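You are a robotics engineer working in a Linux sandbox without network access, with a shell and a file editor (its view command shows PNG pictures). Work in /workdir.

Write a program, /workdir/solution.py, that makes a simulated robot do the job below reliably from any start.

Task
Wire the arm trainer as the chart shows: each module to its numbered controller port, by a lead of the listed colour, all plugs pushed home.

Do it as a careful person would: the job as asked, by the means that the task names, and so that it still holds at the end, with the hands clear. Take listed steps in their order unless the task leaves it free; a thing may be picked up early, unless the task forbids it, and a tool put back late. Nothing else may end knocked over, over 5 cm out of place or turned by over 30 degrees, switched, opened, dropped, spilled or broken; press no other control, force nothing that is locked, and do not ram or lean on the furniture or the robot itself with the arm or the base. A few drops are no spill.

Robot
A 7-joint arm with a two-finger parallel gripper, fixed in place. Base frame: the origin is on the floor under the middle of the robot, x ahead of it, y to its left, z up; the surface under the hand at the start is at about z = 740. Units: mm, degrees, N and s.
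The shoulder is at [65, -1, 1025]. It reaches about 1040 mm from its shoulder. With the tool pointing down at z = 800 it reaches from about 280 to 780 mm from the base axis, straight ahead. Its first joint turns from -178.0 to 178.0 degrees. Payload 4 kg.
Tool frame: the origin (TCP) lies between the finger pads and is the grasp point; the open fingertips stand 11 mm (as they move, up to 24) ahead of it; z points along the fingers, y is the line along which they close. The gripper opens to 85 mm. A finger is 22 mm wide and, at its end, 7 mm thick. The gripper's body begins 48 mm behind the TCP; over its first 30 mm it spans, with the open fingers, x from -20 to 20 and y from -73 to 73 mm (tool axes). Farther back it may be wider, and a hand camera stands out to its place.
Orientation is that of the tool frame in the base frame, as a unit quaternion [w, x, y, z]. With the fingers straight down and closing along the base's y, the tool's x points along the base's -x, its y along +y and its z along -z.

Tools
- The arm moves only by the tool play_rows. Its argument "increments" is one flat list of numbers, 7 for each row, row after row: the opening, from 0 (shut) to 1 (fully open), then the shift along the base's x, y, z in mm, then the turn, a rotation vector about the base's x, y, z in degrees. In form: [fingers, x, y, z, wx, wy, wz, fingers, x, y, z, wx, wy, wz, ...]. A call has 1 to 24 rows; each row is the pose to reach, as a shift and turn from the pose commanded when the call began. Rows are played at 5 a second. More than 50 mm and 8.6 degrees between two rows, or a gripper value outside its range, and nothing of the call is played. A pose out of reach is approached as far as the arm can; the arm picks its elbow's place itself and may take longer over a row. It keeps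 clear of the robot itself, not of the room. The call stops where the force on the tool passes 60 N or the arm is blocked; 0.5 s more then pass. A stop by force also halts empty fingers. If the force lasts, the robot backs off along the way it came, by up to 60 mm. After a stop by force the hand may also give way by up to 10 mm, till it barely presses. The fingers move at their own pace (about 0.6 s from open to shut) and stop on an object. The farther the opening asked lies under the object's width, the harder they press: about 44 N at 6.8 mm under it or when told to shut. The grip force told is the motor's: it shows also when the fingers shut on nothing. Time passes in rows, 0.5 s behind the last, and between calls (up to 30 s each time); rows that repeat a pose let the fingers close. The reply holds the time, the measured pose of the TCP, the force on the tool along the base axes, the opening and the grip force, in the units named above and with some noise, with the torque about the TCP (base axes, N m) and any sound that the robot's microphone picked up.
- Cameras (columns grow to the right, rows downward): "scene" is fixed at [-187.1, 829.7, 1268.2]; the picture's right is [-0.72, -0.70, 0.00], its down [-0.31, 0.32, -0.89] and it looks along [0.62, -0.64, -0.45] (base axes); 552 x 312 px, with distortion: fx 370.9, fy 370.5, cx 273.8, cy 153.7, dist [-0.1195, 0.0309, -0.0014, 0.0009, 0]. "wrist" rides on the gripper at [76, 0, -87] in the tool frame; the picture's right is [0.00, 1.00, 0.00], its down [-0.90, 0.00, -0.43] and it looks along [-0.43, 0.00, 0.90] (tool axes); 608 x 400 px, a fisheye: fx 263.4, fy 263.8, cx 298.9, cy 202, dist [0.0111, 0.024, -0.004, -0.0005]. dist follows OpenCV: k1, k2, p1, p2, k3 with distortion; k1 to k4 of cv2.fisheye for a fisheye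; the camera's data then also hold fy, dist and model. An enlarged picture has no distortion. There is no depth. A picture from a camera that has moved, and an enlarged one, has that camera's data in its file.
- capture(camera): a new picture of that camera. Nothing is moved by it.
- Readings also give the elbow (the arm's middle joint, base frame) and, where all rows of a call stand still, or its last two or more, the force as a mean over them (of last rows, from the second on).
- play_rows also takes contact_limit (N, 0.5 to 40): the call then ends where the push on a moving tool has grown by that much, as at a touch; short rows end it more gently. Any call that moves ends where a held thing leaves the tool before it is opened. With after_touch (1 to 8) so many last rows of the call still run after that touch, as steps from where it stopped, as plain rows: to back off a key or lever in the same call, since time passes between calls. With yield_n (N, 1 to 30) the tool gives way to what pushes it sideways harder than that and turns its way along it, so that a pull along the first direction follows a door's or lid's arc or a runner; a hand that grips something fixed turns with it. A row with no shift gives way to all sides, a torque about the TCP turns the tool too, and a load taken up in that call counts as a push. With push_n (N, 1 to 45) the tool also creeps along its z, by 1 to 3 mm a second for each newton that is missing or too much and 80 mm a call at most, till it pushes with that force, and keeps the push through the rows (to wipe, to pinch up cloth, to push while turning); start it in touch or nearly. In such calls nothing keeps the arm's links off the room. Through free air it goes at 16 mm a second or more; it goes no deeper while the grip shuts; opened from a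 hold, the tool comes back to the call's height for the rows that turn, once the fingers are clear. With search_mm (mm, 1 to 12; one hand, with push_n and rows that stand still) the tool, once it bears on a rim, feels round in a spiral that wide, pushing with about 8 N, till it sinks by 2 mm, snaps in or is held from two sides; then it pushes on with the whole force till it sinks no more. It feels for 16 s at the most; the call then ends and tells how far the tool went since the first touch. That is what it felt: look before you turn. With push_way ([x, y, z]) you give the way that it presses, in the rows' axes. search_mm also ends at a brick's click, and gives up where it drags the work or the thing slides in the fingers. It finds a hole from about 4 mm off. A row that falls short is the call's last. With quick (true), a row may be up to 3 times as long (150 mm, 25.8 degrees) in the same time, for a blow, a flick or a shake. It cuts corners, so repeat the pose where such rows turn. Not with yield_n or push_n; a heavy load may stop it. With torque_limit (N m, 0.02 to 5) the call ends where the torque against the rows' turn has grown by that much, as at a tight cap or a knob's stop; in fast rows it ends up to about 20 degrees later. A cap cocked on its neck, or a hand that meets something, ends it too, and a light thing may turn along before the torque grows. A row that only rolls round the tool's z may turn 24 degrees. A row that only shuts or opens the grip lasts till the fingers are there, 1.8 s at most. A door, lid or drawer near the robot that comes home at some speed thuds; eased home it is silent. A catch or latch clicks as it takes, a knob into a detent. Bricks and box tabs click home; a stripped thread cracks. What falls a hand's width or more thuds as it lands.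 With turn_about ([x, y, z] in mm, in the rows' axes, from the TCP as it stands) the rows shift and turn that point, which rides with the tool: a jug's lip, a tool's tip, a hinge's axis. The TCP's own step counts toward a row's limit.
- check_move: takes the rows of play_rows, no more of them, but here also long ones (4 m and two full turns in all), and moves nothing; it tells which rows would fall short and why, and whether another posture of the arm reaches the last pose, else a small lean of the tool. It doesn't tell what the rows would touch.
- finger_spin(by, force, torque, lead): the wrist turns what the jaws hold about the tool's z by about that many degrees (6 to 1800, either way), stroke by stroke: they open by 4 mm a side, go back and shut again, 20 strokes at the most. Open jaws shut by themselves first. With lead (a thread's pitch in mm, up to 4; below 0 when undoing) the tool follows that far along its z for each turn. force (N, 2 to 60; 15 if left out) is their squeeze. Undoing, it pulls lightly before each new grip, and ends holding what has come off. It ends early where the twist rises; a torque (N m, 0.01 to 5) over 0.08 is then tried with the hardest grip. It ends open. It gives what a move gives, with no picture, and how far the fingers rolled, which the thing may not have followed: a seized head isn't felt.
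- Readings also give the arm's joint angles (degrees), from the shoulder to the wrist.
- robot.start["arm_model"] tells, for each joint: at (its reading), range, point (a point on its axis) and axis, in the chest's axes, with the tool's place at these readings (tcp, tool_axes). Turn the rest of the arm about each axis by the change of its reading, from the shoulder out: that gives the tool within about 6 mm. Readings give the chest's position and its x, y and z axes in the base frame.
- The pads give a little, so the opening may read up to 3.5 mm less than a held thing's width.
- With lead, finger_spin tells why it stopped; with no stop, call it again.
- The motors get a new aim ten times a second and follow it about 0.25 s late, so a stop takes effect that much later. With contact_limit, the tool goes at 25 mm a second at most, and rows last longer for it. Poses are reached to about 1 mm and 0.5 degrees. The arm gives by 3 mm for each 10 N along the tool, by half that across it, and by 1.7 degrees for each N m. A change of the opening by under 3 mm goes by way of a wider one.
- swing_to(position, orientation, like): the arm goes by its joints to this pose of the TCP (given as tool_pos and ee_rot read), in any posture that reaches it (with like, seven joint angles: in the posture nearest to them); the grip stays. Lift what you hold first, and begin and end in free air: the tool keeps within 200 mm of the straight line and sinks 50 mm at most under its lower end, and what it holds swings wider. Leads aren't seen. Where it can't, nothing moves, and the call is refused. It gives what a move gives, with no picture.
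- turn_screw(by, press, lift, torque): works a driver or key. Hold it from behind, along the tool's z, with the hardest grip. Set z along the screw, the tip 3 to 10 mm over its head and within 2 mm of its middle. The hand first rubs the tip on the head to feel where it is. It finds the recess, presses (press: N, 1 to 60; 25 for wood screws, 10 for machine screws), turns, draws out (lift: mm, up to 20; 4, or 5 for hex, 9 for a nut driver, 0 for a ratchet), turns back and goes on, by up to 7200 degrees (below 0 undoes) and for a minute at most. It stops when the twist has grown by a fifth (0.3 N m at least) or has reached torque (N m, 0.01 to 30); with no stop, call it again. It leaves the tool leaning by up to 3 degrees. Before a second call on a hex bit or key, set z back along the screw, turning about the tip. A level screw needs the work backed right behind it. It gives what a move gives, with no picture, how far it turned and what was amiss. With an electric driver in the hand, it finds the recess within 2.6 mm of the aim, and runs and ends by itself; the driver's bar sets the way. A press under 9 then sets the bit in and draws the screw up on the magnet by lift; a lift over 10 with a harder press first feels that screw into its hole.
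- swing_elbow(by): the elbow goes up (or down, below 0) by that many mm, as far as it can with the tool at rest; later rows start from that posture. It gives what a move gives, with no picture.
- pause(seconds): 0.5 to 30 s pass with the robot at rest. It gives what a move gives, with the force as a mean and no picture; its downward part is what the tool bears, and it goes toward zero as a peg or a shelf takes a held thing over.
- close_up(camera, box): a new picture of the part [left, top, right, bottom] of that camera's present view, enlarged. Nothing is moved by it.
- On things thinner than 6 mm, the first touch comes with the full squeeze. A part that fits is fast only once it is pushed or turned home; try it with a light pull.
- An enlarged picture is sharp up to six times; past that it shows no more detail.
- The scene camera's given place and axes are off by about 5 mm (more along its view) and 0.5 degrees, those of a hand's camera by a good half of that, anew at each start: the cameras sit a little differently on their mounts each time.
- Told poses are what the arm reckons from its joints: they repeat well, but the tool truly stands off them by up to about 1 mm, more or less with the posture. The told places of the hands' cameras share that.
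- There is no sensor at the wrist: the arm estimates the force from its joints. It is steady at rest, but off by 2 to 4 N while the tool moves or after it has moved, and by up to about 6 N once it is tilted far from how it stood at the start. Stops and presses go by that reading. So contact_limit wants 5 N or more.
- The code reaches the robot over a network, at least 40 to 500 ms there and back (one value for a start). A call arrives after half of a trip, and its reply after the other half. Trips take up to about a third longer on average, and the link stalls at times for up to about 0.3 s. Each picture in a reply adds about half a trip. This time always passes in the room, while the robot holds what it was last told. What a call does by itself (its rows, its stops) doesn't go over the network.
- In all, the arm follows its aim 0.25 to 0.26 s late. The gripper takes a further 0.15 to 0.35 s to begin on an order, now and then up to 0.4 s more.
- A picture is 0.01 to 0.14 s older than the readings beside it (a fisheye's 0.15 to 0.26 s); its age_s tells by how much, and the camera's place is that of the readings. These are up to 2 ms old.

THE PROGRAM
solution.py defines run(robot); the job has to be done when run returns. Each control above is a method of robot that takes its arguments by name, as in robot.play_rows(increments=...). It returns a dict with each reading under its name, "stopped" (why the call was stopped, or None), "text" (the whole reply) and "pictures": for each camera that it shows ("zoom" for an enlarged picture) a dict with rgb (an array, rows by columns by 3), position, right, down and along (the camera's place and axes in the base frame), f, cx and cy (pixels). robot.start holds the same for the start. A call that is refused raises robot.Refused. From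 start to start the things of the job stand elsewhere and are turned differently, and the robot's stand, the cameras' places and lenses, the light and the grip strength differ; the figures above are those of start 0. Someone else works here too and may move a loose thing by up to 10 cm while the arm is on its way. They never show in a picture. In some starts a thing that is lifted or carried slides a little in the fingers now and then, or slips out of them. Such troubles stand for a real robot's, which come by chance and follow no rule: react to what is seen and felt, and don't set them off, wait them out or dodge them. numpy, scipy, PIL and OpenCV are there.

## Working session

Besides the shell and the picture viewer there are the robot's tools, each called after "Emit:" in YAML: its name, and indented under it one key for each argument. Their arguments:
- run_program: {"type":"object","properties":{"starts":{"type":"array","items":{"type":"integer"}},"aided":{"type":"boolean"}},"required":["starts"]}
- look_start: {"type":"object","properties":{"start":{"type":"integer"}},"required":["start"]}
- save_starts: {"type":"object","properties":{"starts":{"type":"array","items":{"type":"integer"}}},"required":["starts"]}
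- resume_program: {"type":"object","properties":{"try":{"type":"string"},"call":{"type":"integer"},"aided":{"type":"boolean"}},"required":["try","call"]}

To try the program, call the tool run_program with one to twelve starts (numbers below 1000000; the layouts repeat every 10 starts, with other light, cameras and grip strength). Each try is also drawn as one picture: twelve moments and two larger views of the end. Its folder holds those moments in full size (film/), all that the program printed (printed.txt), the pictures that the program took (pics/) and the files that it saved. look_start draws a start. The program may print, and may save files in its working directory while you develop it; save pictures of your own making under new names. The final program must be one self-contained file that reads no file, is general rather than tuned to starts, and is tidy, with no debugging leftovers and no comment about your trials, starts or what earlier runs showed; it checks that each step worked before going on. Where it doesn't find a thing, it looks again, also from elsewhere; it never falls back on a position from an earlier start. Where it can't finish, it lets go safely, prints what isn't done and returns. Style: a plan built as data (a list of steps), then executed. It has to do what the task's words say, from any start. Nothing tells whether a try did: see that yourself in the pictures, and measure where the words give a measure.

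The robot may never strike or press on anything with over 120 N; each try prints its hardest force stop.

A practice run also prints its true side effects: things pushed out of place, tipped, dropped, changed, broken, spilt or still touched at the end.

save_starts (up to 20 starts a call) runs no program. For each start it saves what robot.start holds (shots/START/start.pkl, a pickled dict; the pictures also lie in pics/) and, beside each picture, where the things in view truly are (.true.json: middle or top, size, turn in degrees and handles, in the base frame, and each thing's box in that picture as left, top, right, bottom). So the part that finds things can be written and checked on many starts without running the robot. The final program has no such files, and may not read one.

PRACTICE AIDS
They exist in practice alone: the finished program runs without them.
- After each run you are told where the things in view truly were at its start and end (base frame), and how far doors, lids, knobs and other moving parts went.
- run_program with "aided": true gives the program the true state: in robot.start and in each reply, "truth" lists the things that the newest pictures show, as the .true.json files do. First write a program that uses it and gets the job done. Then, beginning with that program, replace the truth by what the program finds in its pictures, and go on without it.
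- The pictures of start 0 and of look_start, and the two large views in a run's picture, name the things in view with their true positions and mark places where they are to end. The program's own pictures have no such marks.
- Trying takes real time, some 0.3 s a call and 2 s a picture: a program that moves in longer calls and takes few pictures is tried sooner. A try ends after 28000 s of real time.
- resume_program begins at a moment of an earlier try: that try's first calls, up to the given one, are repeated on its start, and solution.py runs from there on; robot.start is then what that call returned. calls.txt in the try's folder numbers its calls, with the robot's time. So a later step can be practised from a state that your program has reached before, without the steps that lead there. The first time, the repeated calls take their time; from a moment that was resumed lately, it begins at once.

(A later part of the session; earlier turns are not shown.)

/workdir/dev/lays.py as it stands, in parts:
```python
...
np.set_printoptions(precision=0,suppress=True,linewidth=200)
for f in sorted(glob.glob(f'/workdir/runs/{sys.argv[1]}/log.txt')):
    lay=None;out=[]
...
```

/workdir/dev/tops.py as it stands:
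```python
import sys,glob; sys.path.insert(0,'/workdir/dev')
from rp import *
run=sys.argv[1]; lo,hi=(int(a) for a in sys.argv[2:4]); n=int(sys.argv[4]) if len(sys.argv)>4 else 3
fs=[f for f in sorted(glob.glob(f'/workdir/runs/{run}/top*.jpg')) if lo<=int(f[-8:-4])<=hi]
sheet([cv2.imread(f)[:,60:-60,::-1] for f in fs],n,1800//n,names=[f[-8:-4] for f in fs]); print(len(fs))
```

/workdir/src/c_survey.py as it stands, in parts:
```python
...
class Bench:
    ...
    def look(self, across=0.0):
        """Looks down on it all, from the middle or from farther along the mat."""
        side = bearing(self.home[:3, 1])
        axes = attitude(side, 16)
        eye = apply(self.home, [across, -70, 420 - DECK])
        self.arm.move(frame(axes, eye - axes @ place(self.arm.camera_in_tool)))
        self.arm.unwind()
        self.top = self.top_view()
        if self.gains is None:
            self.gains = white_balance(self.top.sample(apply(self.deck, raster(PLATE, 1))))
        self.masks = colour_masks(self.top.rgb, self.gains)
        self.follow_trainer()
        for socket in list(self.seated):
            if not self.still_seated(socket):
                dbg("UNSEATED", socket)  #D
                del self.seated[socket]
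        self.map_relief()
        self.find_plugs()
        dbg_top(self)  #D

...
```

Emit:
run_program:
  starts: [30,31,32,33,34,35,36,37]

```text
start 30: the program ran to its end; ended at 979 s after 532 calls; force stops 0; side effects: none; picture: runs/013_start30/film.png
truly, at the start (base frame, mm): orange lead middle [334.0, 578.0, 753.0]; orange plug middle [386.0, 497.0, 756.0], turned -40.0 degrees; orange plug middle [413.0, 523.0, 756.0], turned -50.0 degrees; orange lead middle [894.0, 101.0, 753.0]; orange plug middle [815.0, 155.0, 756.0], turned -43.0 degrees; orange plug middle [842.0, 182.0, 756.0], turned -48.0 degrees; yellow lead middle [178.0, 428.0, 753.0]; yellow plug middle [230.0, 347.0, 756.0], turned -40.0 degrees; yellow plug middle [257.0, 373.0, 756.0], turned -50.0 degrees; yellow lead middle [738.0, -49.0, 753.0]; yellow plug middle [687.0, 32.0, 756.0], turned -48.0 degrees; blue lead middle [386.0, 628.0, 753.0]; blue plug middle [437.0, 547.0, 756.0], turned -39.0 degrees; blue plug middle [465.0, 573.0, 756.0], turned -48.0 degrees; blue lead middle [790.0, 1.0, 753.0]; blue plug middle [711.0, 55.0, 756.0], turned -41.0 degrees
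truly, at the end (base frame, mm): orange lead middle [334.0, 578.0, 753.0]; orange plug middle [386.0, 497.0, 756.0], turned -33.0 degrees; orange plug middle [413.0, 523.0, 756.0], turned -40.0 degrees; orange lead middle [894.0, 101.0, 753.0]; orange plug middle [815.0, 155.0, 756.0], turned -56.0 degrees; orange plug middle [842.0, 182.0, 756.0], turned -63.0 degrees; yellow lead middle [178.0, 428.0, 753.0]; yellow plug middle [230.0, 347.0, 756.0], turned -26.0 degrees; yellow plug middle [257.0, 373.0, 756.0], turned -37.0 degrees; yellow lead middle [738.0, -49.0, 753.0]; yellow plug middle [660.0, 5.0, 756.0], turned -58.0 degrees; yellow plug middle [687.0, 32.0, 756.0], turned -62.0 degrees; blue lead middle [386.0, 628.0, 753.0]; blue plug middle [437.0, 547.0, 756.0], turned -31.0 degrees; blue plug middle [465.0, 573.0, 756.0], turned -38.0 degrees; blue lead middle [790.0, 1.0, 753.0]
Not done: row 8 of the chart (green lead).
Not done: row 6 of the chart (red lead).
Not done: row 1 of the chart (orange lead).
Not done: row 7 of the chart (blue lead).
Not done: row 2 of the chart (green lead).
Not done: row 3 of the chart (orange lead).
Not done: row 5 of the chart (yellow lead).
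Not done: row 10 of the chart (red lead).
Not done: row 4 of the chart (yellow lead).
Not done: row 9 of the chart (blue lead).

start 31: the program ran to its end; ended at 1624 s after 802 calls; force stops 0; side effects: none; picture: runs/013_start31/film.png
truly, at the start (base frame, mm): orange lead middle [331.0, 567.0, 753.0]; orange plug middle [385.0, 487.0, 756.0], turned -39.0 degrees; orange plug middle [412.0, 514.0, 756.0], turned -48.0 degrees; orange lead middle [903.0, 103.0, 753.0]; orange plug middle [822.0, 156.0, 756.0], turned -41.0 degrees; orange plug middle [849.0, 183.0, 756.0], turned -47.0 degrees; yellow lead middle [179.0, 414.0, 753.0]; yellow plug middle [233.0, 334.0, 756.0], turned -39.0 degrees; yellow plug middle [260.0, 361.0, 756.0], turned -48.0 degrees; yellow lead middle [751.0, -51.0, 753.0]; yellow plug middle [670.0, 2.0, 756.0], turned -41.0 degrees; yellow plug middle [697.0, 29.0, 756.0], turned -47.0 degrees; blue lead middle [382.0, 618.0, 753.0]; blue plug middle [436.0, 538.0, 756.0], turned -38.0 degrees; blue plug middle [462.0, 565.0, 756.0], turned -47.0 degrees; blue lead middle [801.0, 1.0, 753.0]
truly, at the end (base frame, mm): orange lead middle [532.0, 387.0, 808.0]; orange plug middle [502.0, 327.0, 790.0], turned -70.0 degrees; orange plug middle [610.0, 363.0, 790.0], turned -61.0 degrees; orange lead middle [538.0, 349.0, 828.0]; orange plug middle [532.0, 441.0, 791.0], turned 141.0 degrees; orange plug middle [556.0, 273.0, 791.0], turned -160.0 degrees; yellow lead middle [640.0, 221.0, 832.0]; yellow plug middle [688.0, 286.0, 790.0], turned -113.0 degrees; yellow plug middle [610.0, 220.0, 790.0], turned 111.0 degrees; yellow lead middle [690.0, 254.0, 830.0]; yellow plug middle [766.0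, 208.0, 790.0], turned -8.0 degrees; yellow plug middle [583.0, 246.0, 790.0], turned -54.0 degrees; blue lead middle [501.0, 357.0, 825.0]; blue plug middle [451.0, 359.0, 790.0], turned -114.0 degrees; blue plug middle [500.0, 270.0, 790.0], turned -33.0 degrees; blue lead middle [635.0, 197.0, 854.0]

start 32: the program ran to its end; ended at 456 s after 232 calls; force stops 0; side effects: none; picture: runs/013_start32/film.png
truly, at the start (base frame, mm): orange lead middle [367.0, 526.0, 753.0]; orange plug middle [424.0, 448.0, 756.0], turned -37.0 degrees; orange plug middle [449.0, 476.0, 756.0], turned -46.0 degrees; orange lead middle [954.0, 82.0, 753.0]; orange plug middle [872.0, 132.0, 756.0], turned -39.0 degrees; orange plug middle [898.0, 160.0, 756.0], turned -45.0 degrees; yellow lead middle [221.0, 368.0, 753.0]; yellow plug middle [277.0, 290.0, 756.0], turned -37.0 degrees; yellow plug middle [303.0, 318.0, 756.0], turned -46.0 degrees; yellow lead middle [807.0, -76.0, 753.0]; yellow plug middle [726.0, -27.0, 756.0], turned -39.0 degrees; yellow plug middle [751.0, 1.0, 756.0], turned -45.0 degrees; blue lead middle [416.0, 579.0, 753.0]; blue plug middle [473.0, 501.0, 756.0], turned -36.0 degrees; blue plug middle [498.0, 529.0, 756.0], turned -45.0 degrees; blue lead middle [856.0, -24.0, 753.0]
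truly, at the end (base frame, mm): orange lead middle [367.0, 526.0, 753.0]; orange plug middle [424.0, 448.0, 756.0], turned -35.0 degrees; orange plug middle [449.0, 476.0, 756.0], turned -45.0 degrees; orange lead middle [954.0, 82.0, 753.0]; orange plug middle [872.0, 132.0, 756.0], turned -40.0 degrees; orange plug middle [898.0, 160.0, 756.0], turned -46.0 degrees; yellow lead middle [221.0, 368.0, 753.0]; yellow plug middle [277.0, 290.0, 756.0], turned -35.0 degrees; yellow plug middle [303.0, 318.0, 756.0], turned -45.0 degrees; yellow lead middle [807.0, -76.0, 753.0]; yellow plug middle [726.0, -27.0, 756.0], turned -40.0 degrees; yellow plug middle [751.0, 1.0, 756.0], turned -46.0 degrees; blue lead middle [416.0, 579.0, 753.0]; blue plug middle [473.0, 501.0, 756.0], turned -34.0 degrees; blue plug middle [498.0, 529.0, 756.0], turned -43.0 degrees; blue lead middle [856.0, -24.0, 753.0]
Not done: row 8 of the chart (green lead).
Not done: row 6 of the chart (red lead).
Not done: row 1 of the chart (orange lead).
Not done: row 7 of the chart (blue lead).
Not done: row 2 of the chart (green lead).
Not done: row 3 of the chart (orange lead).
Not done: row 5 of the chart (yellow lead).
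Not done: row 10 of the chart (red lead).
Not done: row 9 of the chart (blue lead).
Not done: row 4 of the chart (yellow lead).

start 33: the program ran to its end; ended at 2429 s after 1106 calls; force stops 0; side effects: none; picture: runs/013_start33/film.png
truly, at the start (base frame, mm): orange lead middle [389.0, 501.0, 753.0]; orange plug middle [443.0, 421.0, 756.0], turned -39.0 degrees; orange plug middle [470.0, 448.0, 756.0], turned -48.0 degrees; orange lead middle [961.0, 37.0, 753.0]; orange plug middle [881.0, 90.0, 756.0], turned -41.0 degrees; orange plug middle [908.0, 117.0, 756.0], turned -46.0 degrees; yellow lead middle [237.0, 347.0, 753.0]; yellow plug middle [291.0, 267.0, 756.0], turned -39.0 degrees; yellow plug middle [318.0, 294.0, 756.0], turned -48.0 degrees; yellow lead middle [809.0, -116.0, 753.0]; yellow plug middle [729.0, -64.0, 756.0], turned -41.0 degrees; yellow plug middle [756.0, -37.0, 756.0], turned -46.0 degrees; blue lead middle [440.0, 552.0, 753.0]; blue plug middle [494.0, 472.0, 756.0], turned -37.0 degrees; blue plug middle [520.0, 499.0, 756.0], turned -46.0 degrees; blue lead middle [860.0, -65.0, 753.0]
truly, at the end (base frame, mm): orange lead middle [585.0, 366.0, 813.0]; orange plug middle [657.0, 335.0, 791.0], turned -123.0 degrees; orange plug middle [547.0, 307.0, 790.0], turned -48.0 degrees; orange lead middle [570.0, 340.0, 841.0]; orange plug middle [586.0, 418.0, 790.0], turned 134.0 degrees; orange plug middle [596.0, 249.0, 790.0], turned 109.0 degrees; yellow lead middle [668.0, 262.0, 810.0]; yellow plug middle [646.0, 192.0, 790.0], turned -116.0 degrees; yellow plug middle [729.0, 251.0, 790.0], turned -128.0 degrees; yellow lead middle [838.0, 101.0, 774.0]; yellow plug middle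 [800.0, 168.0, 790.0], turned 53.0 degrees; yellow plug middle [957.0, 7.0, 756.0], turned 60.0 degrees; blue lead middle [531.0, 340.0, 848.0]; blue plug middle [498.0, 343.0, 791.0], turned -101.0 degrees; blue plug middle [539.0, 251.0, 790.0], turned -122.0 degrees; blue lead middle [667.0, 177.0, 818.0]
Not done: row 6 of the chart (red lead).
Not done: row 4 of the chart (yellow lead).

start 34: the program ran to its end; ended at 580 s after 243 calls; force stops 0; side effects: none; picture: runs/013_start34/film.png
truly, at the start (base frame, mm): orange lead middle [376.0, 476.0, 753.0]; orange plug middle [430.0, 396.0, 756.0], turned -39.0 degrees; orange plug middle [457.0, 423.0, 756.0], turned -48.0 degrees; orange lead middle [946.0, 10.0, 753.0]; orange plug middle [893.0, 90.0, 756.0], turned -47.0 degrees; yellow lead middle [224.0, 323.0, 753.0]; yellow plug middle [278.0, 243.0, 756.0], turned -39.0 degrees; yellow plug middle [304.0, 270.0, 756.0], turned -48.0 degrees; yellow lead middle [794.0, -143.0, 753.0]; blue lead middle [427.0, 527.0, 753.0]; blue plug middle [481.0, 447.0, 756.0], turned -38.0 degrees; blue plug middle [508.0, 474.0, 756.0], turned -47.0 degrees; blue lead middle [845.0, -92.0, 753.0]; blue plug middle [765.0, -39.0, 756.0], turned -40.0 degrees; green lead middle [275.0, 374.0, 753.0]; green plug middle [328.0, 294.0, 756.0], turned -49.0 degrees
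truly, at the end (base frame, mm): orange lead middle [376.0, 476.0, 753.0]; orange plug middle [430.0, 396.0, 756.0], turned -109.0 degrees; orange plug middle [457.0, 423.0, 756.0], turned -126.0 degrees; orange lead middle [946.0, 10.0, 753.0]; orange plug middle [866.0, 63.0, 756.0], turned 35.0 degrees; orange plug middle [893.0, 90.0, 756.0], turned 35.0 degrees; yellow lead middle [224.0, 323.0, 753.0]; yellow plug middle [278.0, 243.0, 756.0], turned -116.0 degrees; yellow plug middle [304.0, 270.0, 756.0], turned -110.0 degrees; yellow lead middle [794.0, -143.0, 753.0]; yellow plug middle [714.0, -90.0, 756.0], turned 35.0 degrees; yellow plug middle [741.0, -63.0, 756.0], turned 36.0 degrees; blue lead middle [427.0, 527.0, 753.0]; blue plug middle [481.0, 447.0, 756.0], turned -108.0 degrees; blue plug middle [508.0, 474.0, 756.0], turned -120.0 degrees; blue lead middle [845.0, -92.0, 753.0]
Not done: row 8 of the chart (green lead).
Not done: row 6 of the chart (red lead).
Not done: row 1 of the chart (orange lead).
Not done: row 7 of the chart (blue lead).
Not done: row 2 of the chart (green lead).
Not done: row 3 of the chart (orange lead).
Not done: row 5 of the chart (yellow lead).
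Not done: row 10 of the chart (red lead).
Not done: row 4 of the chart (yellow lead).
Not done: row 9 of the chart (blue lead).

start 35: the program ran to its end; ended at 2470 s after 1201 calls; force stops 0; side effects: none; picture: runs/013_start35/film.png
truly, at the start (base frame, mm): orange lead middle [329.0, 499.0, 753.0]; orange plug middle [383.0, 419.0, 756.0], turned -39.0 degrees; orange plug middle [410.0, 446.0, 756.0], turned -48.0 degrees; orange lead middle [901.0, 35.0, 753.0]; yellow lead middle [177.0, 346.0, 753.0]; yellow plug middle [231.0, 266.0, 756.0], turned -39.0 degrees; yellow plug middle [258.0, 293.0, 756.0], turned -48.0 degrees; yellow lead middle [749.0, -119.0, 753.0]; blue lead middle [380.0, 550.0, 753.0]; blue plug middle [434.0, 470.0, 756.0], turned -38.0 degrees; blue plug middle [461.0, 497.0, 756.0], turned -47.0 degrees; blue lead middle [799.0, -67.0, 753.0]; blue plug middle [719.0, -15.0, 756.0], turned -40.0 degrees; green lead middle [228.0, 396.0, 753.0]; green plug middle [282.0, 317.0, 756.0], turned -49.0 degrees; green plug middle [309.0, 344.0, 756.0], turned -41.0 degrees
truly, at the end (base frame, mm): orange lead middle [522.0, 312.0, 817.0]; orange plug middle [609.0, 295.0, 791.0], turned -61.0 degrees; orange plug middle [501.0, 259.0, 791.0], turned -41.0 degrees; orange lead middle [530.0, 265.0, 825.0]; orange plug middle [530.0, 373.0, 791.0], turned 144.0 degrees; orange plug middle [555.0, 205.0, 791.0], turned -162.0 degrees; yellow lead middle [655.0, 140.0, 816.0]; yellow plug middle [609.0, 152.0, 790.0], turned 170.0 degrees; yellow plug middle [687.0, 218.0, 790.0], turned 128.0 degrees; yellow lead middle [779.0, 87.0, 782.0]; yellow plug middle [886.0, 2.0, 758.0], turned 145.0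 degrees; yellow plug middle [765.0, 141.0, 790.0], turned 51.0 degrees; blue lead middle [451.0, 249.0, 815.0]; blue plug middle [498.0, 202.0, 791.0], turned 58.0 degrees; blue plug middle [449.0, 291.0, 790.0], turned -109.0 degrees; blue lead middle [737.0, -37.0, 770.0]
Not done: row 4 of the chart (yellow lead).
Not done: row 9 of the chart (blue lead).

start 36: the program ran to its end; ended at 3472 s after 1827 calls; force stops 0; side effects: none; picture: runs/013_start36/film.png
truly, at the start (base frame, mm): orange lead middle [404.0, 486.0, 753.0]; orange plug middle [458.0, 407.0, 756.0], turned -39.0 degrees; orange plug middle [485.0, 434.0, 756.0], turned -48.0 degrees; orange lead middle [977.0, 24.0, 753.0]; orange plug middle [897.0, 76.0, 756.0], turned -41.0 degrees; orange plug middle [923.0, 104.0, 756.0], turned -46.0 degrees; yellow lead middle [253.0, 333.0, 753.0]; yellow plug middle [307.0, 253.0, 756.0], turned -39.0 degrees; yellow plug middle [334.0, 280.0, 756.0], turned -48.0 degrees; yellow lead middle [826.0, -130.0, 753.0]; yellow plug middle [745.0, -78.0, 756.0], turned -41.0 degrees; yellow plug middle [772.0, -50.0, 756.0], turned -46.0 degrees; blue lead middle [455.0, 538.0, 753.0]; blue plug middle [509.0, 458.0, 756.0], turned -37.0 degrees; blue plug middle [536.0, 485.0, 756.0], turned -46.0 degrees; blue lead middle [876.0, -79.0, 753.0]
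truly, at the end (base frame, mm): orange lead middle [616.0, 303.0, 814.0]; orange plug middle [703.0, 298.0, 790.0], turned -73.0 degrees; orange plug middle [600.0, 248.0, 790.0], turned -44.0 degrees; orange lead middle [632.0, 272.0, 814.0]; orange plug middle [616.0, 365.0, 790.0], turned 142.0 degrees; orange plug middle [660.0, 202.0, 790.0], turned -158.0 degrees; yellow lead middle [725.0, 223.0, 811.0]; yellow plug middle [720.0, 155.0, 791.0], turned -99.0 degrees; yellow plug middle [790.0, 231.0, 790.0], turned -127.0 degrees; yellow lead middle [877.0, 71.0, 786.0]; yellow plug middle [877.0, 163.0, 790.0], turned -45.0 degrees; yellow plug middle [975.0, -18.0, 756.0], turned 59.0 degrees; blue lead middle [556.0, 258.0, 816.0]; blue plug middle [605.0, 192.0, 791.0], turned -35.0 degrees; blue plug middle [545.0, 274.0, 791.0], turned -103.0 degrees; blue lead middle [749.0, 93.0, 827.0]
Not done: row 2 of the chart (green lead).
Not done: row 4 of the chart (yellow lead).

start 37: the program ran to its end; ended at 66 s after 30 calls; force stops 0; side effects: none; picture: runs/013_start37/film.png
truly, at the start (base frame, mm): orange lead middle [403.0, 499.0, 753.0]; orange plug middle [457.0, 419.0, 756.0], turned -38.0 degrees; orange plug middle [484.0, 446.0, 756.0], turned -48.0 degrees; orange lead middle [976.0, 37.0, 753.0]; orange plug middle [896.0, 90.0, 756.0], turned -41.0 degrees; orange plug middle [923.0, 117.0, 756.0], turned -46.0 degrees; yellow lead middle [252.0, 345.0, 753.0]; yellow plug middle [306.0, 265.0, 756.0], turned -38.0 degrees; yellow plug middle [333.0, 292.0, 756.0], turned -48.0 degrees; yellow lead middle [825.0, -117.0, 753.0]; yellow plug middle [745.0, -65.0, 756.0], turned -41.0 degrees; yellow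 plug middle [771.0, -37.0, 756.0], turned -46.0 degrees; blue lead middle [453.0, 550.0, 753.0]; blue plug middle [508.0, 471.0, 756.0], turned -37.0 degrees; blue plug middle [534.0, 498.0, 756.0], turned -46.0 degrees; blue lead middle [876.0, -65.0, 753.0]
truly, at the end (base frame, mm): orange lead middle [403.0, 499.0, 753.0]; orange plug middle [457.0, 419.0, 756.0], turned -40.0 degrees; orange plug middle [484.0, 446.0, 756.0], turned -50.0 degrees; orange lead middle [976.0, 37.0, 753.0]; orange plug middle [896.0, 90.0, 756.0], turned -39.0 degrees; orange plug middle [923.0, 117.0, 756.0], turned -45.0 degrees; yellow lead middle [252.0, 345.0, 753.0]; yellow plug middle [306.0, 265.0, 756.0], turned -40.0 degrees; yellow plug middle [333.0, 292.0, 756.0], turned -50.0 degrees; yellow lead middle [825.0, -117.0, 753.0]; yellow plug middle [745.0, -65.0, 756.0], turned -39.0 degrees; yellow plug middle [771.0, -37.0, 756.0], turned -45.0 degrees; blue lead middle [453.0, 550.0, 753.0]; blue plug middle [508.0, 471.0, 756.0], turned -39.0 degrees; blue plug middle [534.0, 498.0, 756.0], turned -48.0 degrees; blue lead middle [876.0, -65.0, 753.0]
Not done: nothing is wired, since the chart's rows aren't made out.
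```

```bash
cd /workdir && cat > dev/summ.py <<'E'
"""summ.py GLOB: one line per step"""
import re,sys,glob,numpy as np
for f in sorted(glob.glob(f'/workdir/runs/{sys.argv[1]}/log.txt')):
    out=[f[14:-8]]; t=0
    for l in open(f):
        m=re.match(r'\[(\d+)\] (.*)',l)
        if not m: continue
        n,s=m[1],m[2]
        if s.startswith('  ..'):
            k=re.search(r' t (\S+)',s); t=float(k[1]) if k else t
            if 'pop' in s or 'thud' in s: out[-1]+=f' <{n} '+s[s.index('heard')+7:][:12]+'>'
            continue
        if s.startswith('STEP'): out.append(f'  {n}@{t:.0f}s row{s[9:11]}:')
        elif s.startswith('pick'):
            k=re.match(r'pick \w+ \[(.*?), (.*?), (.*?)\] head (\S+) grasp (\d+) (\S+)',s); out[-1]+=f' P{n}({float(k[1]):.0f},{float(k[2]):.0f},h{float(k[4]):.0f})g{k[5]}'
        elif s.startswith(('lay at','put at')):
            k=re.match(r'(...) at \[(.*?), (.*?), (.*?)\] head (\S+)',s); out[-1]+=f' {k[1]}({float(k[2]):.0f},{float(k[3]):.0f},h{float(k[5]):.0f})'
        elif s.startswith('insert'):
            k=re.match(r'insert (\d+) .* side (\S+)',s); out[-1]+=f' I{k[1]}/{float(k[2]):.0f}'
        elif s.startswith('depth'): out[-1]+='.' if float(s.split()[1])>4.5 else 'x'
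        elif s.startswith('home'): out[-1]+='!'
        elif s.startswith('NO RING'): out[-1]+='n'
        elif s.startswith('TROUBLE'): out[-1]+=f' **{n} '+s[8:48]+'**'
        elif s.split()[0] in ('SWEEP','HOOKED','SHORT','SWING','UNSEATED','UNPLUG','OPENING','OVER','CRASH','ABORT','REFUSED','chart'): out[-1]+=f' {s.split()[0]}{n}'
        elif s.startswith('END'): out.append('  '+s+f' t {t}')
    print('\n'.join(out))
E
python dev/summ.py '013_*'
```

```text
013_start30
  23@44s row8 : P25(-274,-54,h0)g5 lay(42,4,h46) I12/-4nxnxnxnxnxnxnxnx **78 the plug doesn't go in** put(-51,10,h-179) P92(-49,10,h123)g15 **95 the fingers landed on something** P103(-54,6,h101)g12 lay(42,4,h46) I12/176 **117 the plug has slid too far in the fingers** put(-51,11,h-179) SWING125 P131(-50,10,h157)g5 OPENING134 lay(42,4,h46) I12/86nx SWEEP153nx SWEEP164nx SWEEP175nx SWEEP186nx SWEEP197nx SWEEP208nx SWEEP219nx **229 the plug doesn't go in** put(-51,10,h-179) P242(-52,5,h134)g15 lay(42,4,h46) I12/-4nxnxnxnxnxnxnxnx **294 the plug doesn't go in** put(-51,10,h-179) SWING303 P309(75,-11,h-23)g5 lay(42,3,h46) I12/-4.! UNPLUG335 <341 pop> lay(42,4,h46) I12/6xxxxxx.! UNPLUG391 <397 pop> lay(42,4,h46) I12/6xnxxxnxxxx **445 the plug doesn't go in** put(-51,10,h-179) SWING454 P460(-44,14,h-161)g11 lay(-144,-17,h-179) I4/-14nx SWEEP480nxnxnxnxnxnxnx **520 the plug doesn't go in** ABORT520 put(-364,-72,h-164)
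  532@978s row6 :
  532@978s row1 :
  532@978s row7 :
  532@978s row2 :
  532@978s row3 :
  532@978s row5 :
  532@978s row10:
  532@978s row4 :
  532@978s row9 :
  532@978s row8 :
  532@978s row6 :
  532@978s row1 :
  532@978s row7 :
  532@978s row2 :
  532@978s row3 :
  532@978s row5 :
  532@978s row10:
  532@978s row4 :
  532@978s row9 :
  532@978s row8 :
  532@978s row6 :
  532@978s row1 :
  532@978s row7 :
  532@978s row2 :
  532@978s row3 :
  532@978s row5 :
  532@978s row10:
  532@978s row4 :
  532@978s row9 :
  END cpu 92.06 real 2531.05 t 977.7
013_start31
  23@39s row8 : P25(-274,-53,h-0)g5 lay(43,2,h45) I12/175.! P52(19,-43,h78)g34 put(43,20,h14) P67(58,41,h37)g10 I4/145.!
  87@163s row5 : P89(-276,-124,h0)g5 lay(323,76,h-0) I15/175 **104 the plug has slid too far in the fingers** put(381,-68,h-0) P118(374,-61,h49)g10 OVER118 lay(287,-76,h-15) SHORT127 SHORT128 SHORT130 SWING130 REFUSED131 **131 swing_to was refused: it found no way th** put(389,-76,h-30) SWING139 P145(396,-72,h-57)g9 OVER145 lay(288,-76,h-15) I9/155.! P173(260,-106,h-15)g12 OVER173 I15/-76.!
  193@403s row1 : P195(-275,53,h0)g10 lay(-297,73,h180) I1/-25.! P222(-330,95,h-174)g18 put(-314,73,h180) P238(-318,77,h-163)g18 I13/-16n.!
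  259@531s row6 : P261(275,-164,h180)g18 lay(321,-144,h-0) I14/175 **275 the plug has slid too far in the fingers** put(389,-128,h15) SWING284 P290(326,-168,h-37)g11 lay(-315,-80,h-165) I0/-15n.! P318(-289,-53,h-102)g18 I14/-75.!
  339@705s row7 : P341(-274,124,h0)g12 lay(-357,-71,h-165) I18/-65.! SWING365 P371(-239,-69,h-139)g21 put(-365,56,h180) P386(-360,61,h172)g7 I2/-76x.!
  412@861s row4 : P414(274,-92,h180)g27 OVER414 lay(-267,140,h65) put(-392,-122,h-135) P435(-290,121,h73)g10 lay(271,-42,h-1) I7/164.! SWING457 P463(255,-62,h33)g34 OPENING466 put(271,-42,h-0) P481(269,-45,h26)g48 put(271,-42,h-0) P496(269,-46,h24)g18 I17/-55.!
  516@1057s row10: P518(-275,19,h0)g5 lay(296,-84,h-15) I8/-155nxxx.! P560(285,-108,h-17)g10 I16/-36.!
  580@1172s row2 : P582(276,53,h-180)g27 lay(-267,140,h65) put(-392,-122,h-135) P603(-392,-120,h-134)g5 lay(-366,-79,h-166) I10/14.! P631(-360,-83,h-173)g7 I3/15.!
  652@1324s row3 : P654(272,123,h179)g22 lay(-267,141,h65) put(-392,-121,h-135) P674(-388,-118,h-139)g5 lay(-365,74,h179) I11/4.! SWING696 P702(-362,50,h175)g7 OPENING705 I5/-25.!
  727@1474s row9 : P729(275,-11,h173)g41 lay(-399,-147,h-105) put(-322,132,h75) P750(-322,135,h62)g5 lay(288,-42,h-0) I6/-85x.! P782(264,-43,h-25)g10 I19/-35.!
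  END cpu 160.33 real 4056.47 t 1623.8
013_start32 SWING13
  24@46s row8 : P26(-274,-53,h0)g7 lay(-30,97,h103) I12/3nxnxxnxnxnxnxnx **80 the plug doesn't go in** put(51,-8,h-32) SWING88 P94(47,-1,h-41)g7 OPENING97 OPENING100 **100 the fingers didn't close on the plug alo** P108(44,1,h-33)g5 OPENING111 OPENING114 **114 the fingers didn't close on the plug alo** P122(44,1,h-36)g5 OPENING125 OPENING128 **128 the fingers didn't close on the plug alo** P136(41,3,h-36)g34 OPENING140 OPENING143 **143 the fingers didn't close on the plug alo** P151(39,3,h-37)g7 OPENING154 OPENING157 **157 the fingers didn't close on the plug alo** P165(38,5,h-33)g4 OPENING168 lay(-30,97,h103) I12/-27xxxxxxxx **221 the plug doesn't go in** ABORT221 put(51,-8,h-32)
  232@455s row6 :
  232@455s row1 :
  232@455s row7 :
  232@455s row2 :
  232@455s row3 :
  232@455s row5 :
  232@455s row10:
  232@455s row9 :
  232@455s row4 :
  232@455s row8 :
  232@455s row6 :
  232@455s row1 :
  232@455s row7 :
  232@455s row2 :
  232@455s row3 :
  232@455s row5 :
  232@455s row10:
  232@455s row9 :
  232@455s row4 :
  232@455s row8 :
  232@455s row6 :
  232@455s row1 :
  232@455s row7 :
  232@455s row2 :
  232@455s row3 :
  232@455s row5 :
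  232@455s row10:
  232@455s row9 :
  232@455s row4 :
  END cpu 62.92 real 1016.59 t 455.2
013_start33 SWING13
  24@48s row8 : P26(-275,-53,h-0)g5 lay(43,2,h45) I12/-15 **40 the plug has slid too far in the fingers** put(-50,12,h165) P54(-47,16,h157)g5 OVER54 lay(43,2,h45) I12/-75x.! P87(56,-22,h41)g15 SHORT93 I4/145.!
  108@244s row6 : P110(-276,-19,h0)g5 lay(-314,-46,h180) I0/5.! P137(-315,-37,h-175)g16 I14/-75.!
  158@360s row1 : P160(-275,90,h0)g5 lay(-313,39,h-165) I1/5.! P187(-309,26,h-171)g19 put(-313,73,h180) P203(-315,72,h-177)g5 I13/-75x.!
  229@516s row7 : P231(-275,124,h0)g7 lay(-357,-71,h-165) I18/-45.! HOOKED252 HOOKED255 HOOKED258 HOOKED261 <264 pop> <265 thud> SWING265 P271(-340,-104,h-159)g10 I2/-71xxx.x **310 the plug has slid too far in the fingers** put(-338,-116,h-146) UNSEATED322 P324(-351,-116,h168)g15 OPENING327 OPENING330 **330 the fingers didn't close on the plug alo** P338(-351,-115,h166)g15 OPENING341 OPENING344 **344 the fingers didn't close on the plug alo** UNPLUG350 <356 pop> lay(-353,87,h139) I18/-51.! P378(-338,53,h104)g10 I2/-71.!
  399@888s row2 : P401(315,59,h-176)g20 lay(-293,98,h79) put(-337,-133,h-131) P422(-289,83,h106)g13 lay(-315,39,h139) I10/-11.! SWING444 P450(-300,-1,h113)g5 I3/9.! SWING467
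  471@1062s row3 : P473(311,130,h-175)g106 lay(-274,110,h74) put(-338,-116,h-146) SWING489 P495(-354,-119,h-145)g5 lay(-328,-13,h-146) I11/-1nxn.! P528(-302,-19,h-126)g34 put(-348,19,h-161) P543(-347,20,h-146)g6 I5/-21.!
  564@1276s row5 : P566(-245,-154,h20)g5 lay(318,109,h4) I15/-81nxn. SWEEP595nxxxx.! P634(255,96,h5)g5 OPENING637 I9/-71x.!
  662@1468s row10: P664(333,-151,h-175)g28 lay(265,144,h109) put(361,-129,h-41) SWING680 P686(280,129,h80)g7 lay(301,95,h64) I16/-31.! P714(279,89,h66)g15 I8/-171nxnxxn.!
  749@1664s row4 : P751(328,-80,h-175)g35 lay(-304,-171,h-76) put(-370,86,h94) P772(-372,85,h76)g5 lay(408,147,h19) I17/-81x.! P804(299,109,h19)g55 put(413,79,h19) P819(412,76,h2)g5 OPENING822 OPENING825 **825 the fingers didn't close on the plug alo** P833(412,74,h2)g9 put(417,139,h19) P849(417,140,h19)g5 put(417,139,h19) P865(417,138,h18)g5 put(417,139,h19) P881(417,139,h18)g5 put(417,139,h19) P897(417,138,h17)g5 put(417,139,h19) P913(417,139,h18)g5 put(417,139,h19) P929(418,139,h18)g5 put(417,139,h19) P945(417,139,h18)g5 put(417,139,h19)
  959@2079s row9 : P961(318,30,h-175)g20 lay(280,154,h99) put(327,-132,h-41) SWING977 P983(280,104,h106)g5 lay(286,-33,h4) I6/-81x.! UNPLUG1014 <1021 pop> lay(286,-33,h4) I6/-91.! P1044(234,-31,h25)g18 OPENING1047 OPENING1051 **1051 the fingers didn't close on the plug alo** P1059(240,-31,h30)g41 put(286,-33,h4) P1074(273,-33,h24)g11 I19/-41.!
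  1094@2395s row6 : UNPLUG1094 OPENING1100 **1100 the fingers didn't close on the plug alo** ABORT1100
  1106@2428s row4 :
  1106@2428s row6 :
  1106@2428s row4 :
  END cpu 221.44 real 5650.61 t 2427.9
013_start34
  23@44s row8 : P25(-278,-54,h0)g5 lay(59,2,h60) I12/175 **39 the plug has slid too far in the fingers** put(-51,11,h165) P52(-50,13,h164)g5 OPENING56 **56 the fingers didn't close on the plug alo** P64(-51,12,h167)g5 lay(59,2,h60) I12/175x.! UNPLUG95 <101 pop> lay(59,2,h60) I12/-5n.n.! UNPLUG134 <140 pop> lay(59,2,h60) I12/-15.! UNPLUG161 <167 pop> lay(59,2,h60) I12/-15.! UNPLUG188 OPENING193 **193 the fingers didn't close on the plug alo** UNPLUG199 OPENING204 **204 the fingers didn't close on the plug alo** UNPLUG210 OPENING215 **215 the fingers didn't close on the plug alo** UNPLUG221 OPENING226 **226 the fingers didn't close on the plug alo** UNPLUG232 OPENING237 **237 the fingers didn't close on the plug alo** ABORT237
  243@578s row6 :
  243@578s row1 :
  243@578s row7 :
  243@578s row2 :
  243@578s row3 :
  243@578s row5 :
  243@578s row10:
  243@578s row4 :
  243@578s row9 :
  243@578s row8 :
  243@578s row6 :
  243@578s row1 :
  243@578s row7 :
  243@578s row2 :
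  243@578s row3 :
  243@578s row5 :
  243@578s row10:
  243@578s row4 :
  243@578s row9 :
  243@578s row8 :
  243@578s row6 :
  243@578s row1 :
  243@578s row7 :
  243@578s row2 :
  243@578s row3 :
  243@578s row5 :
  243@578s row10:
  243@578s row4 :
  243@578s row9 :
  END cpu 71.90 real 1235.77 t 578.2
013_start35
  23@41s row8 : P25(-275,-53,h-0)g7 lay(43,3,h30) I12/175.! SWING47 P53(3,-41,h85)g34 put(51,11,h-0) <63 thud> UNPLUG66 <72 pop> lay(43,3,h30) I12/175.! P94(-1,-43,h75)g34 put(51,11,h-0) P109(51,14,h-9)g5 I4/125.!
  129@262s row6 : P131(-275,19,h0)g10 lay(-314,-47,h180) I0/5.! P157(-318,-51,h-165)g16 I14/-75.!
  178@367s row1 : P180(-275,91,h-0)g7 lay(-314,38,h-165) I1/5.! P207(-318,25,h-179)g19 put(-314,72,h180) P223(-317,71,h165)g17 put(-313,72,h180) P239(-317,68,h166)g17 I13/-15n.!
  260@527s row7 : P262(-275,125,h0)g5 lay(-365,21,h-165) I18/-55 **276 the plug has slid too far in the fingers** put(-262,140,h45) SWING284 P290(-272,146,h29)g5 OPENING293 lay(-365,21,h-165) I18/-65 **307 the plug has slid too far in the fingers** put(-262,140,h45) SWING315 P321(-267,142,h41)g5 OPENING324 lay(-365,21,h-165) I18/-65 **338 the plug has slid too far in the fingers** put(-271,148,h30) SWING346 P352(-274,152,h32)g5 OPENING355 OPENING358 **358 the fingers didn't close on the plug alo** P366(-356,-2,h-159)g7 lay(-365,22,h-165) I18/-65x.! P399(-321,-1,h131)g19 I2/-75.!
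  420@893s row2 : P422(275,54,h180)g27 lay(-263,146,h55) put(-399,-46,h-135) P442(-399,-49,h-155)g5 lay(-339,13,h150) I10/-15.! P470(-357,0,h125)g17 I3/15.! SWING487
  491@1050s row3 : P493(276,125,h180)g20 lay(-263,146,h55) put(-399,-46,h-135) P513(-400,-50,h-159)g5 lay(-365,72,h180) I11/5xxxx.! P560(-362,50,h177)g7 I5/5........ **643 the plug doesn't go in** put(-364,73,h180) P657(-342,73,h133)g15 I5/-25.!
  677@1381s row5 : P679(-275,-125,h-0)g5 lay(315,120,h-0) I15/175.! SWING701 P707(291,115,h21)g10 OPENING710 I9/-145.!
  731@1500s row10: P733(275,-163,h-180)g28 lay(299,136,h105) put(373,-144,h-45) SWING749 P755(312,118,h75)g5 lay(289,77,h-0) I8/-85x.! UNPLUG785 <792 pop> lay(289,77,h-0) I8/-85.! UNPLUG812 <819 pop> lay(289,77,h-0) I8/-85x.! SWING841 UNPLUG845 <852 pop> lay(289,77,h-0) I8/-85.! UNPLUG873 <880 pop> lay(289,77,h-0) I8/-85n.! P902(227,51,h-17)g52 put(289,60,h-0) P917(285,57,h9)g11 I16/-35.! SWING934
  938@1947s row4 : P940(275,-91,h180)g35 lay(260,128,h115) put(381,-136,h-45) P963(261,109,h129)g6 lay(374,77,h-0) I17/-85.! P990(310,72,h-22)g43 put(330,-67,h-45) P1005(320,-58,h-57)g17 put(391,111,h-0) P1021(380,113,h6)g10 put(391,111,h-0) P1037(380,111,h5)g10 put(391,111,h-0) P1053(381,110,h5)g10 put(391,110,h-0) P1069(381,110,h5)g5 put(391,110,h-0) P1085(380,110,h5)g10 put(391,110,h-0) P1101(380,112,h6)g10 put(391,110,h-0) P1117(381,111,h5)g5 put(391,110,h-0) P1133(381,110,h5)g5 put(391,110,h-0)
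  1147@2347s row9 : P1149(275,19,h180)g27 lay(282,136,h105) put(356,-144,h-45) SWING1166 P1172(296,109,h107)g5 lay(381,-119,h-30) I19/175nx **1190 the plug has slid too far in the fingers** ABORT1190 put(263,18,h120)
  1201@2469s row4 :
  1201@2469s row9 :
  1201@2469s row4 :
  1201@2469s row9 :
  END cpu 247.96 real 5728.01 t 2468.9
013_start36 SWING13
  24@45s row8 : P26(-275,-53,h-0)g5 lay(-33,96,h104) I12/-16.! P53(-49,92,h73)g10 I4/134.! SWING70
  74@158s row6 : P76(-275,18,h0)g5 lay(-314,-45,h179) I0/4.! P102(-319,-48,h-164)g16 I14/-76x.!
  128@273s row1 : P130(-275,91,h0)g7 lay(-314,40,h-166) I1/-6.! P157(-310,29,h-172)g17 put(-313,74,h179) P173(-315,74,h-178)g5 I13/-26 **183 the plug has slid too far in the fingers** put(51,10,h-31) P196(51,15,h-55)g14 I13/-36.!
  216@460s row7 : P218(-275,124,h0)g10 lay(-365,57,h179) I18/-76 **232 the plug has slid too far in the fingers** put(-262,141,h44) SWING240 P246(-370,57,h174)g5 lay(-364,57,h179) I18/-66nxnxnxnxn.! P294(-332,13,h117)g17 I2/-86.!
  315@672s row2 : P317(274,52,h179)g20 lay(-256,141,h59) put(-391,-87,h-151) P338(-390,-85,h-151)g5 lay(-357,-53,h179) I10/-6.! P365(-361,-67,h-178)g7 put(-357,-70,h-166) P381(-361,-72,h-168)g5 put(-357,-70,h-166) P397(-359,-71,h-169)g5 put(-357,-70,h-166) P413(-358,-72,h-169)g5 put(-357,-70,h-166) P429(-360,-71,h-169)g5 put(-357,-70,h-166) P445(-358,-71,h-169)g5 put(-357,-70,h-166) P461(-359,-71,h-169)g5 put(-357,-70,h-166) P477(-359,-71,h-169)g5 put(-357,-70,h-166) P493(-359,-71,h-169)g5 put(-357,-70,h-166) P509(-358,-70,h-169)g5 put(-357,-70,h-166) SWING520
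  524@1071s row3 : P526(275,124,h-180)g101 lay(-138,124,h29) put(-391,-19,h-151) SWING541 P547(-391,-18,h-153)g5 lay(-364,74,h179) I11/-6nxn.! P580(-365,41,h-175)g10 I5/-26.!
  601@1237s row5 : P603(-275,-125,h0)g5 lay(306,76,h-1) I15/-86x.! P635(241,65,h2)g48 put(290,93,h44) P650(288,104,h25)g11 I9/-66.!
  670@1382s row10: P672(274,-163,h180)g28 lay(-393,-132,h-116) put(-279,107,h44) P693(-280,107,h36)g5 lay(289,76,h-1) I8/-86x.! SWING720 P726(241,58,h5)g48 put(289,76,h44) P741(286,74,h13)g16 I16/-46x.!
  767@1595s row4 : P769(274,-91,h180)g28 lay(-393,-132,h-116) put(-279,107,h44) SWING785 P791(-280,106,h38)g5 lay(375,109,h14) I17/174.! SWING814 P820(317,78,h22)g10 put(391,75,h14) P836(391,76,h15)g5 put(391,92,h14) P852(391,92,h14)g5 put(382,49,h-1) P868(383,50,h1)g5 put(382,49,h-1) P884(382,50,h0)g5 put(391,92,h14) P900(391,92,h15)g5 put(391,92,h14) P916(391,92,h15)g5 put(382,49,h-1) P932(382,50,h1)g5 put(391,92,h14) P948(391,92,h15)g5 put(382,50,h-1) P964(383,50,h0)g5 put(391,92,h14)
  978@1987s row9 : P980(274,-19,h-180)g27 OVER980 SHORT985 lay(-394,-132,h-116) SHORT987 put(-279,107,h44) SWING998 P1004(-285,113,h30)g5 lay(346,-97,h-22) I19/178.! P1031(347,-105,h-21)g10 I6/-92x.!
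  1056@2164s row2 : P1058(-386,-53,h-179)g5 put(-360,-64,h-172) P1074(-361,-64,h-170)g5 put(-360,-64,h-172) P1090(-361,-64,h-171)g5 put(-360,-64,h-172) P1106(-361,-64,h-171)g5 put(-360,-64,h-172) P1122(-361,-64,h-171)g5 put(-360,-64,h-172) P1138(-361,-64,h-170)g5 put(-360,-64,h-172) P1154(-360,-65,h-169)g5 put(-360,-64,h-172) P1170(-361,-63,h-172)g5 put(-360,-64,h-172) P1186(-360,-64,h-169)g5 put(-360,-64,h-172) P1202(-360,-64,h-170)g5 put(-360,-64,h-172) P1218(-360,-64,h-170)g5 put(-360,-64,h-172) P1234(-360,-64,h-170)g5 put(-360,-64,h-172)
  1248@2491s row4 : P1250(379,25,h4)g7 OPENING1253 put(381,36,h8) P1269(381,37,h7)g5 put(381,36,h8) P1285(380,36,h7)g5 put(379,19,h8) P1301(378,21,h4)g5 put(378,19,h8) P1317(379,20,h3)g7 put(379,19,h8) P1333(380,20,h3)g7 put(379,19,h8) P1349(379,19,h3)g7 put(379,19,h8) P1365(379,20,h4)g5 put(378,19,h8) P1381(378,21,h3)g5 put(381,36,h8) P1397(381,37,h6)g7 put(379,19,h8) P1413(379,20,h2)g7 put(378,19,h8) P1429(379,21,h3)g7 put(378,19,h8)
  1443@2818s row2 : P1445(-360,-64,h-171)g5 put(-360,-64,h-172) P1461(-360,-64,h-169)g5 put(-360,-64,h-172) P1477(-360,-63,h-171)g5 put(-360,-64,h-172) P1493(-361,-65,h-170)g5 put(-360,-64,h-172) P1509(-360,-64,h-170)g5 put(-360,-64,h-172) P1525(-360,-64,h-170)g5 put(-360,-64,h-172) P1541(-360,-65,h-170)g5 put(-360,-64,h-172) P1557(-360,-63,h-170)g5 put(-360,-64,h-172) P1573(-361,-64,h-170)g5 put(-360,-64,h-172) P1589(-360,-64,h-171)g5 put(-359,-64,h-172) P1605(-360,-64,h-170)g5 put(-360,-64,h-172) P1621(-359,-64,h-170)g5 put(-360,-64,h-172)
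  1635@3148s row4 : P1637(379,21,h3)g7 put(379,19,h8) P1653(378,20,h2)g7 put(378,19,h8) P1669(379,20,h3)g7 put(381,36,h8) P1685(380,36,h5)g7 put(381,36,h8) P1701(381,36,h6)g5 put(378,19,h8) P1717(378,20,h3)g5 put(379,19,h8) P1733(379,21,h3)g7 put(379,19,h8) P1749(378,19,h4)g5 put(381,36,h8) P1765(380,37,h8)g5 put(378,19,h8) P1781(378,21,h3)g5 put(379,19,h8) P1797(379,20,h3)g5 put(379,19,h8) P1813(378,20,h2)g7 put(381,36,h8)
  END cpu 399.23 real 7442.13 t 3471.4
013_start37 chart18 chart24 chart30
  END cpu 19.17 real 98.26 t 65.5
```

```bash
cd /workdir && sed -i "s/if s.startswith('STEP'): out/if s.startswith('ABORT'): out[-1]+=' ABORT'; break\n        if s.startswith('STEP'): out/" dev/summ.py && cat > dev/lg.sh <<'E'
#!/bin/bash
# lg.sh RUN lo hi [all]
if [ -z "$4" ]; then F='^\[[0-9]*\]   \.\.'; else F='blob\|seated'; fi
awk -F'[][]' -v a=$2 -v b=$3 '$2>=a && $2<=b' /workdir/runs/$1/log.txt | grep -v "$F" | sed 's/real [0-9]* //; s/stopped in row/STOP/; s/: the force on.*//' | cut -c1-${W:-190}
E
chmod +x dev/lg.sh; grep -h "calibrate\|felt" runs/013_*/log.txt | awk 'NR%4!=1' | cut -c1-150; dev/lg.sh 013_start30 23 48; dev/lg.sh 013_start32 24 50
```

```text
[9] calibrate 59 59 20 rms 0.18 mount [-0.5, 0.27, -1.59] [-0.12, 0.11, 0.09] deck [536.7, 263.8, 774.66] -46.14
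[11] felt 5.64 [537.1, 263.7, 804.1]
[12] calibrate 59 59 20 rms 0.18 mount [-0.5, 0.28, -1.59] [-0.12, 0.11, 0.09] deck [536.7, 263.8, 774.66] -46.14
[9] calibrate 61 61 20 rms 0.28 mount [1.71, 0.85, 3.76] [0.57, 0.06, 0.23] deck [540.5, 259.09, 777.17] -44.49
[11] felt 2.63 [540.4, 259.1, 803.6]
[12] calibrate 61 61 20 rms 0.29 mount [1.71, 0.9, 1.14] [0.58, 0.07, 0.23] deck [540.49, 259.07, 779.8] -44.49
[9] calibrate 59 59 20 rms 0.18 mount [0.34, -0.19, 1.79] [0.01, -0.2, -0.48] deck [587.84, 225.73, 774.5] -42.64
[11] felt 6.40 [587.8, 226.1, 804.7]
[12] calibrate 59 59 20 rms 0.18 mount [0.33, -0.19, 1.78] [0.01, -0.2, -0.48] deck [587.84, 225.73, 774.5] -42.64
[9] calibrate 60 60 20 rms 0.10 mount [1.76, -3.76, 0.16] [0.11, 0.32, -0.16] deck [600.02, 193.06, 781.56] -44.53
[11] felt -0.46 [600.8, 193.7, 804.9]
[12] calibrate 60 60 20 rms 0.10 mount [1.77, -3.78, 0.62] [0.11, 0.32, -0.16] deck [600.02, 193.06, 781.1] -44.53
[9] calibrate 59 59 20 rms 0.14 mount [-1.04, -1.95, -0.41] [-0.13, 0.08, 0.03] deck [585.56, 166.95, 787.32] -44.79
[11] felt -6.52 [585.6, 167.9, 804.6]
[12] calibrate 59 59 20 rms 0.14 mount [-1.04, -1.95, -0.41] [-0.13, 0.08, 0.03] deck [585.56, 166.94, 787.32] -44.79
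[9] calibrate 58 58 20 rms 0.15 mount [0.47, 2.47, 0.49] [-0.27, -0.34, -0.4] deck [538.89, 189.76, 782.37] -44.72
[11] felt -2.47 [538.2, 190.6, 803.7]
[12] calibrate 58 58 20 rms 0.15 mount [0.47, 2.44, 2.96] [-0.27, -0.34, -0.4] deck [538.89, 189.76, 779.9] -44.72
[9] calibrate 62 62 20 rms 0.32 mount [-1.6, -3.27, -0.93] [-0.17, -0.1, -0.26] deck [614.37, 178.08, 777.2] -44.40
[11] felt 2.40 [614.8, 179.0, 803.4]
[12] calibrate 62 62 20 rms 0.32 mount [-1.59, -3.22, -3.3] [-0.16, -0.1, -0.26] deck [614.37, 178.07, 779.6] -44.40
[9] calibrate 60 60 20 rms 0.28 mount [-1.21, -1.71, -0.64] [-0.32, -0.06, 0.0] deck [613.46, 191.2, 781.0] -44.36
[11] felt -0.00 [613.3, 191.9, 804.8]
[12] calibrate 60 60 20 rms 0.28 mount [-1.21, -1.71, -0.63] [-0.32, -0.06, 0.0] deck [613.46, 191.19, 781.0] -44.36
[23] deck [0.24, 0.15, 0.0] -0.03 marks 603
[23] STEP row 8 of the chart (green lead) [[0.0, -21.0, 0.0], [-25.0, -107.0, 0.0]] [[-275.0, -54.0, -24.0], [-275.0, -92.0, -24.0]]
[25] fit near [1.03, 0.19, 0.0] [0.0, 0.0, 0.09] 1.14 far [0.93, 0.2, 0.4] [0.59, 0.03, 0.16] 1.15
[25] pick green [-274.29, -53.78, -24.0] head 0.28 grasp 5 -2.77 0.18 1.00 16.46 pitch 0.00
[31] fit near [1.58, -0.25, 0.01] [0.21, -0.5, -0.41] 1.01 far [1.6, -0.33, 0.02] [0.22, -0.77, -0.36] 1.03
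[31] held tip [7.02, 0.44, 50.53] angle 35.21 1.01
[32] option [0.0, -21.0, 0.0] spot [-144.17, -17.24, 6.0] 47.04 seating 0.01 21.36
[32] option [-25.0, -107.0, 0.0] spot [42.12, 3.55, 6.0] 32.51 seating 40.09 4.32
[32] lay at [42.12, 3.55, 6.0] head 46.17
[34] lay turn 67.76 high 846.66
[37] insert 12 [-25.0, -107.0, 0.0] side -3.83
[39] fit near [0.49, 0.37, 0.4] [1.31, -0.66, 0.29] 0.97 far [0.04, 0.29, 1.64] [1.22, -0.33, 0.41] 1.01
[39] held tip [7.89, -0.06, 50.52] angle 35.87 0.97
[39] NO RING
[41] depth -2.46 offset (0, 0) off [0.29, -0.02, 2.46]
[44] fit near [0.24, -0.1, 0.11] [0.04, -0.29, -0.07] 1.00 far [-0.14, -0.05, 1.38] [-0.05, 0.5, -0.08] 1.02
[44] held tip [8.23, 0.08, 50.57] angle 36.16 1.00
[44] NO RING
[46] depth -1.97 offset (0, 0) off [-0.14, 0.07, 1.97]
[24] deck [-0.03, 0.18, 0.0] 0.02 marks 624
[24] STEP row 8 of the chart (green lead) [[0.0, -21.0, 0.0], [-25.0, -107.0, 0.0]] [[-275.0, -54.0, -24.0], [-275.0, -92.0, -24.0]]
[26] fit near [1.3, 0.54, 0.0] [0.0, 0.0, -0.47] 1.16 far [1.14, 0.5, 0.39] [-0.95, 0.87, -0.59] 1.18
[26] pick green [-273.93, -53.46, -24.0] head 0.04 grasp 7 3.82 1.71 1.00 16.46 pitch 0.00
[32] fit near [1.83, -0.6, 0.09] [0.1, -0.5, -0.06] 1.03 far [1.9, -0.7, -0.11] [0.53, -0.68, -0.14] 1.05
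[32] held tip [8.07, 0.63, 51.43] angle 35.62 1.03
[33] option [0.0, -21.0, 0.0] spot [-29.9, 97.31, 6.0] 52.15 seating 0.00 28.53
[33] option [-25.0, -107.0, 0.0] spot [-29.9, 97.31, 6.0] 30.65 seating 15.79 3.85
[33] lay at [-29.9, 97.31, 6.0] head 102.63
[35] lay turn 60.10 high 846.50
[39] insert 12 [-25.0, -107.0, 0.0] side 2.63
[41] fit near [1.21, -0.04, 0.14] [-0.12, -0.16, 0.34] 0.92 far [0.86, 0.04, 1.13] [-0.13, 0.24, 0.34] 0.95
[41] held tip [8.95, 0.51, 52.29] angle 35.78 0.92
[41] NO RING
[43] depth -2.98 offset (0, 0) off [-0.07, -0.23, 2.98]
[46] fit near [0.71, 0.11, -0.14] [0.28, 0.37, 0.2] 0.96 far [1.62, 0.35, -2.75] [-0.67, -1.49, -0.18] 0.98
[46] held tip [9.11, 0.3, 53.05] angle 35.41 0.96
[46] NO RING
[48] depth -2.12 offset (0, 0) off [-0.44, 0.28, 2.12]
```

```bash
cd /workdir && python dev/tops.py 013_start31 30 900 4
```

```text
32
```

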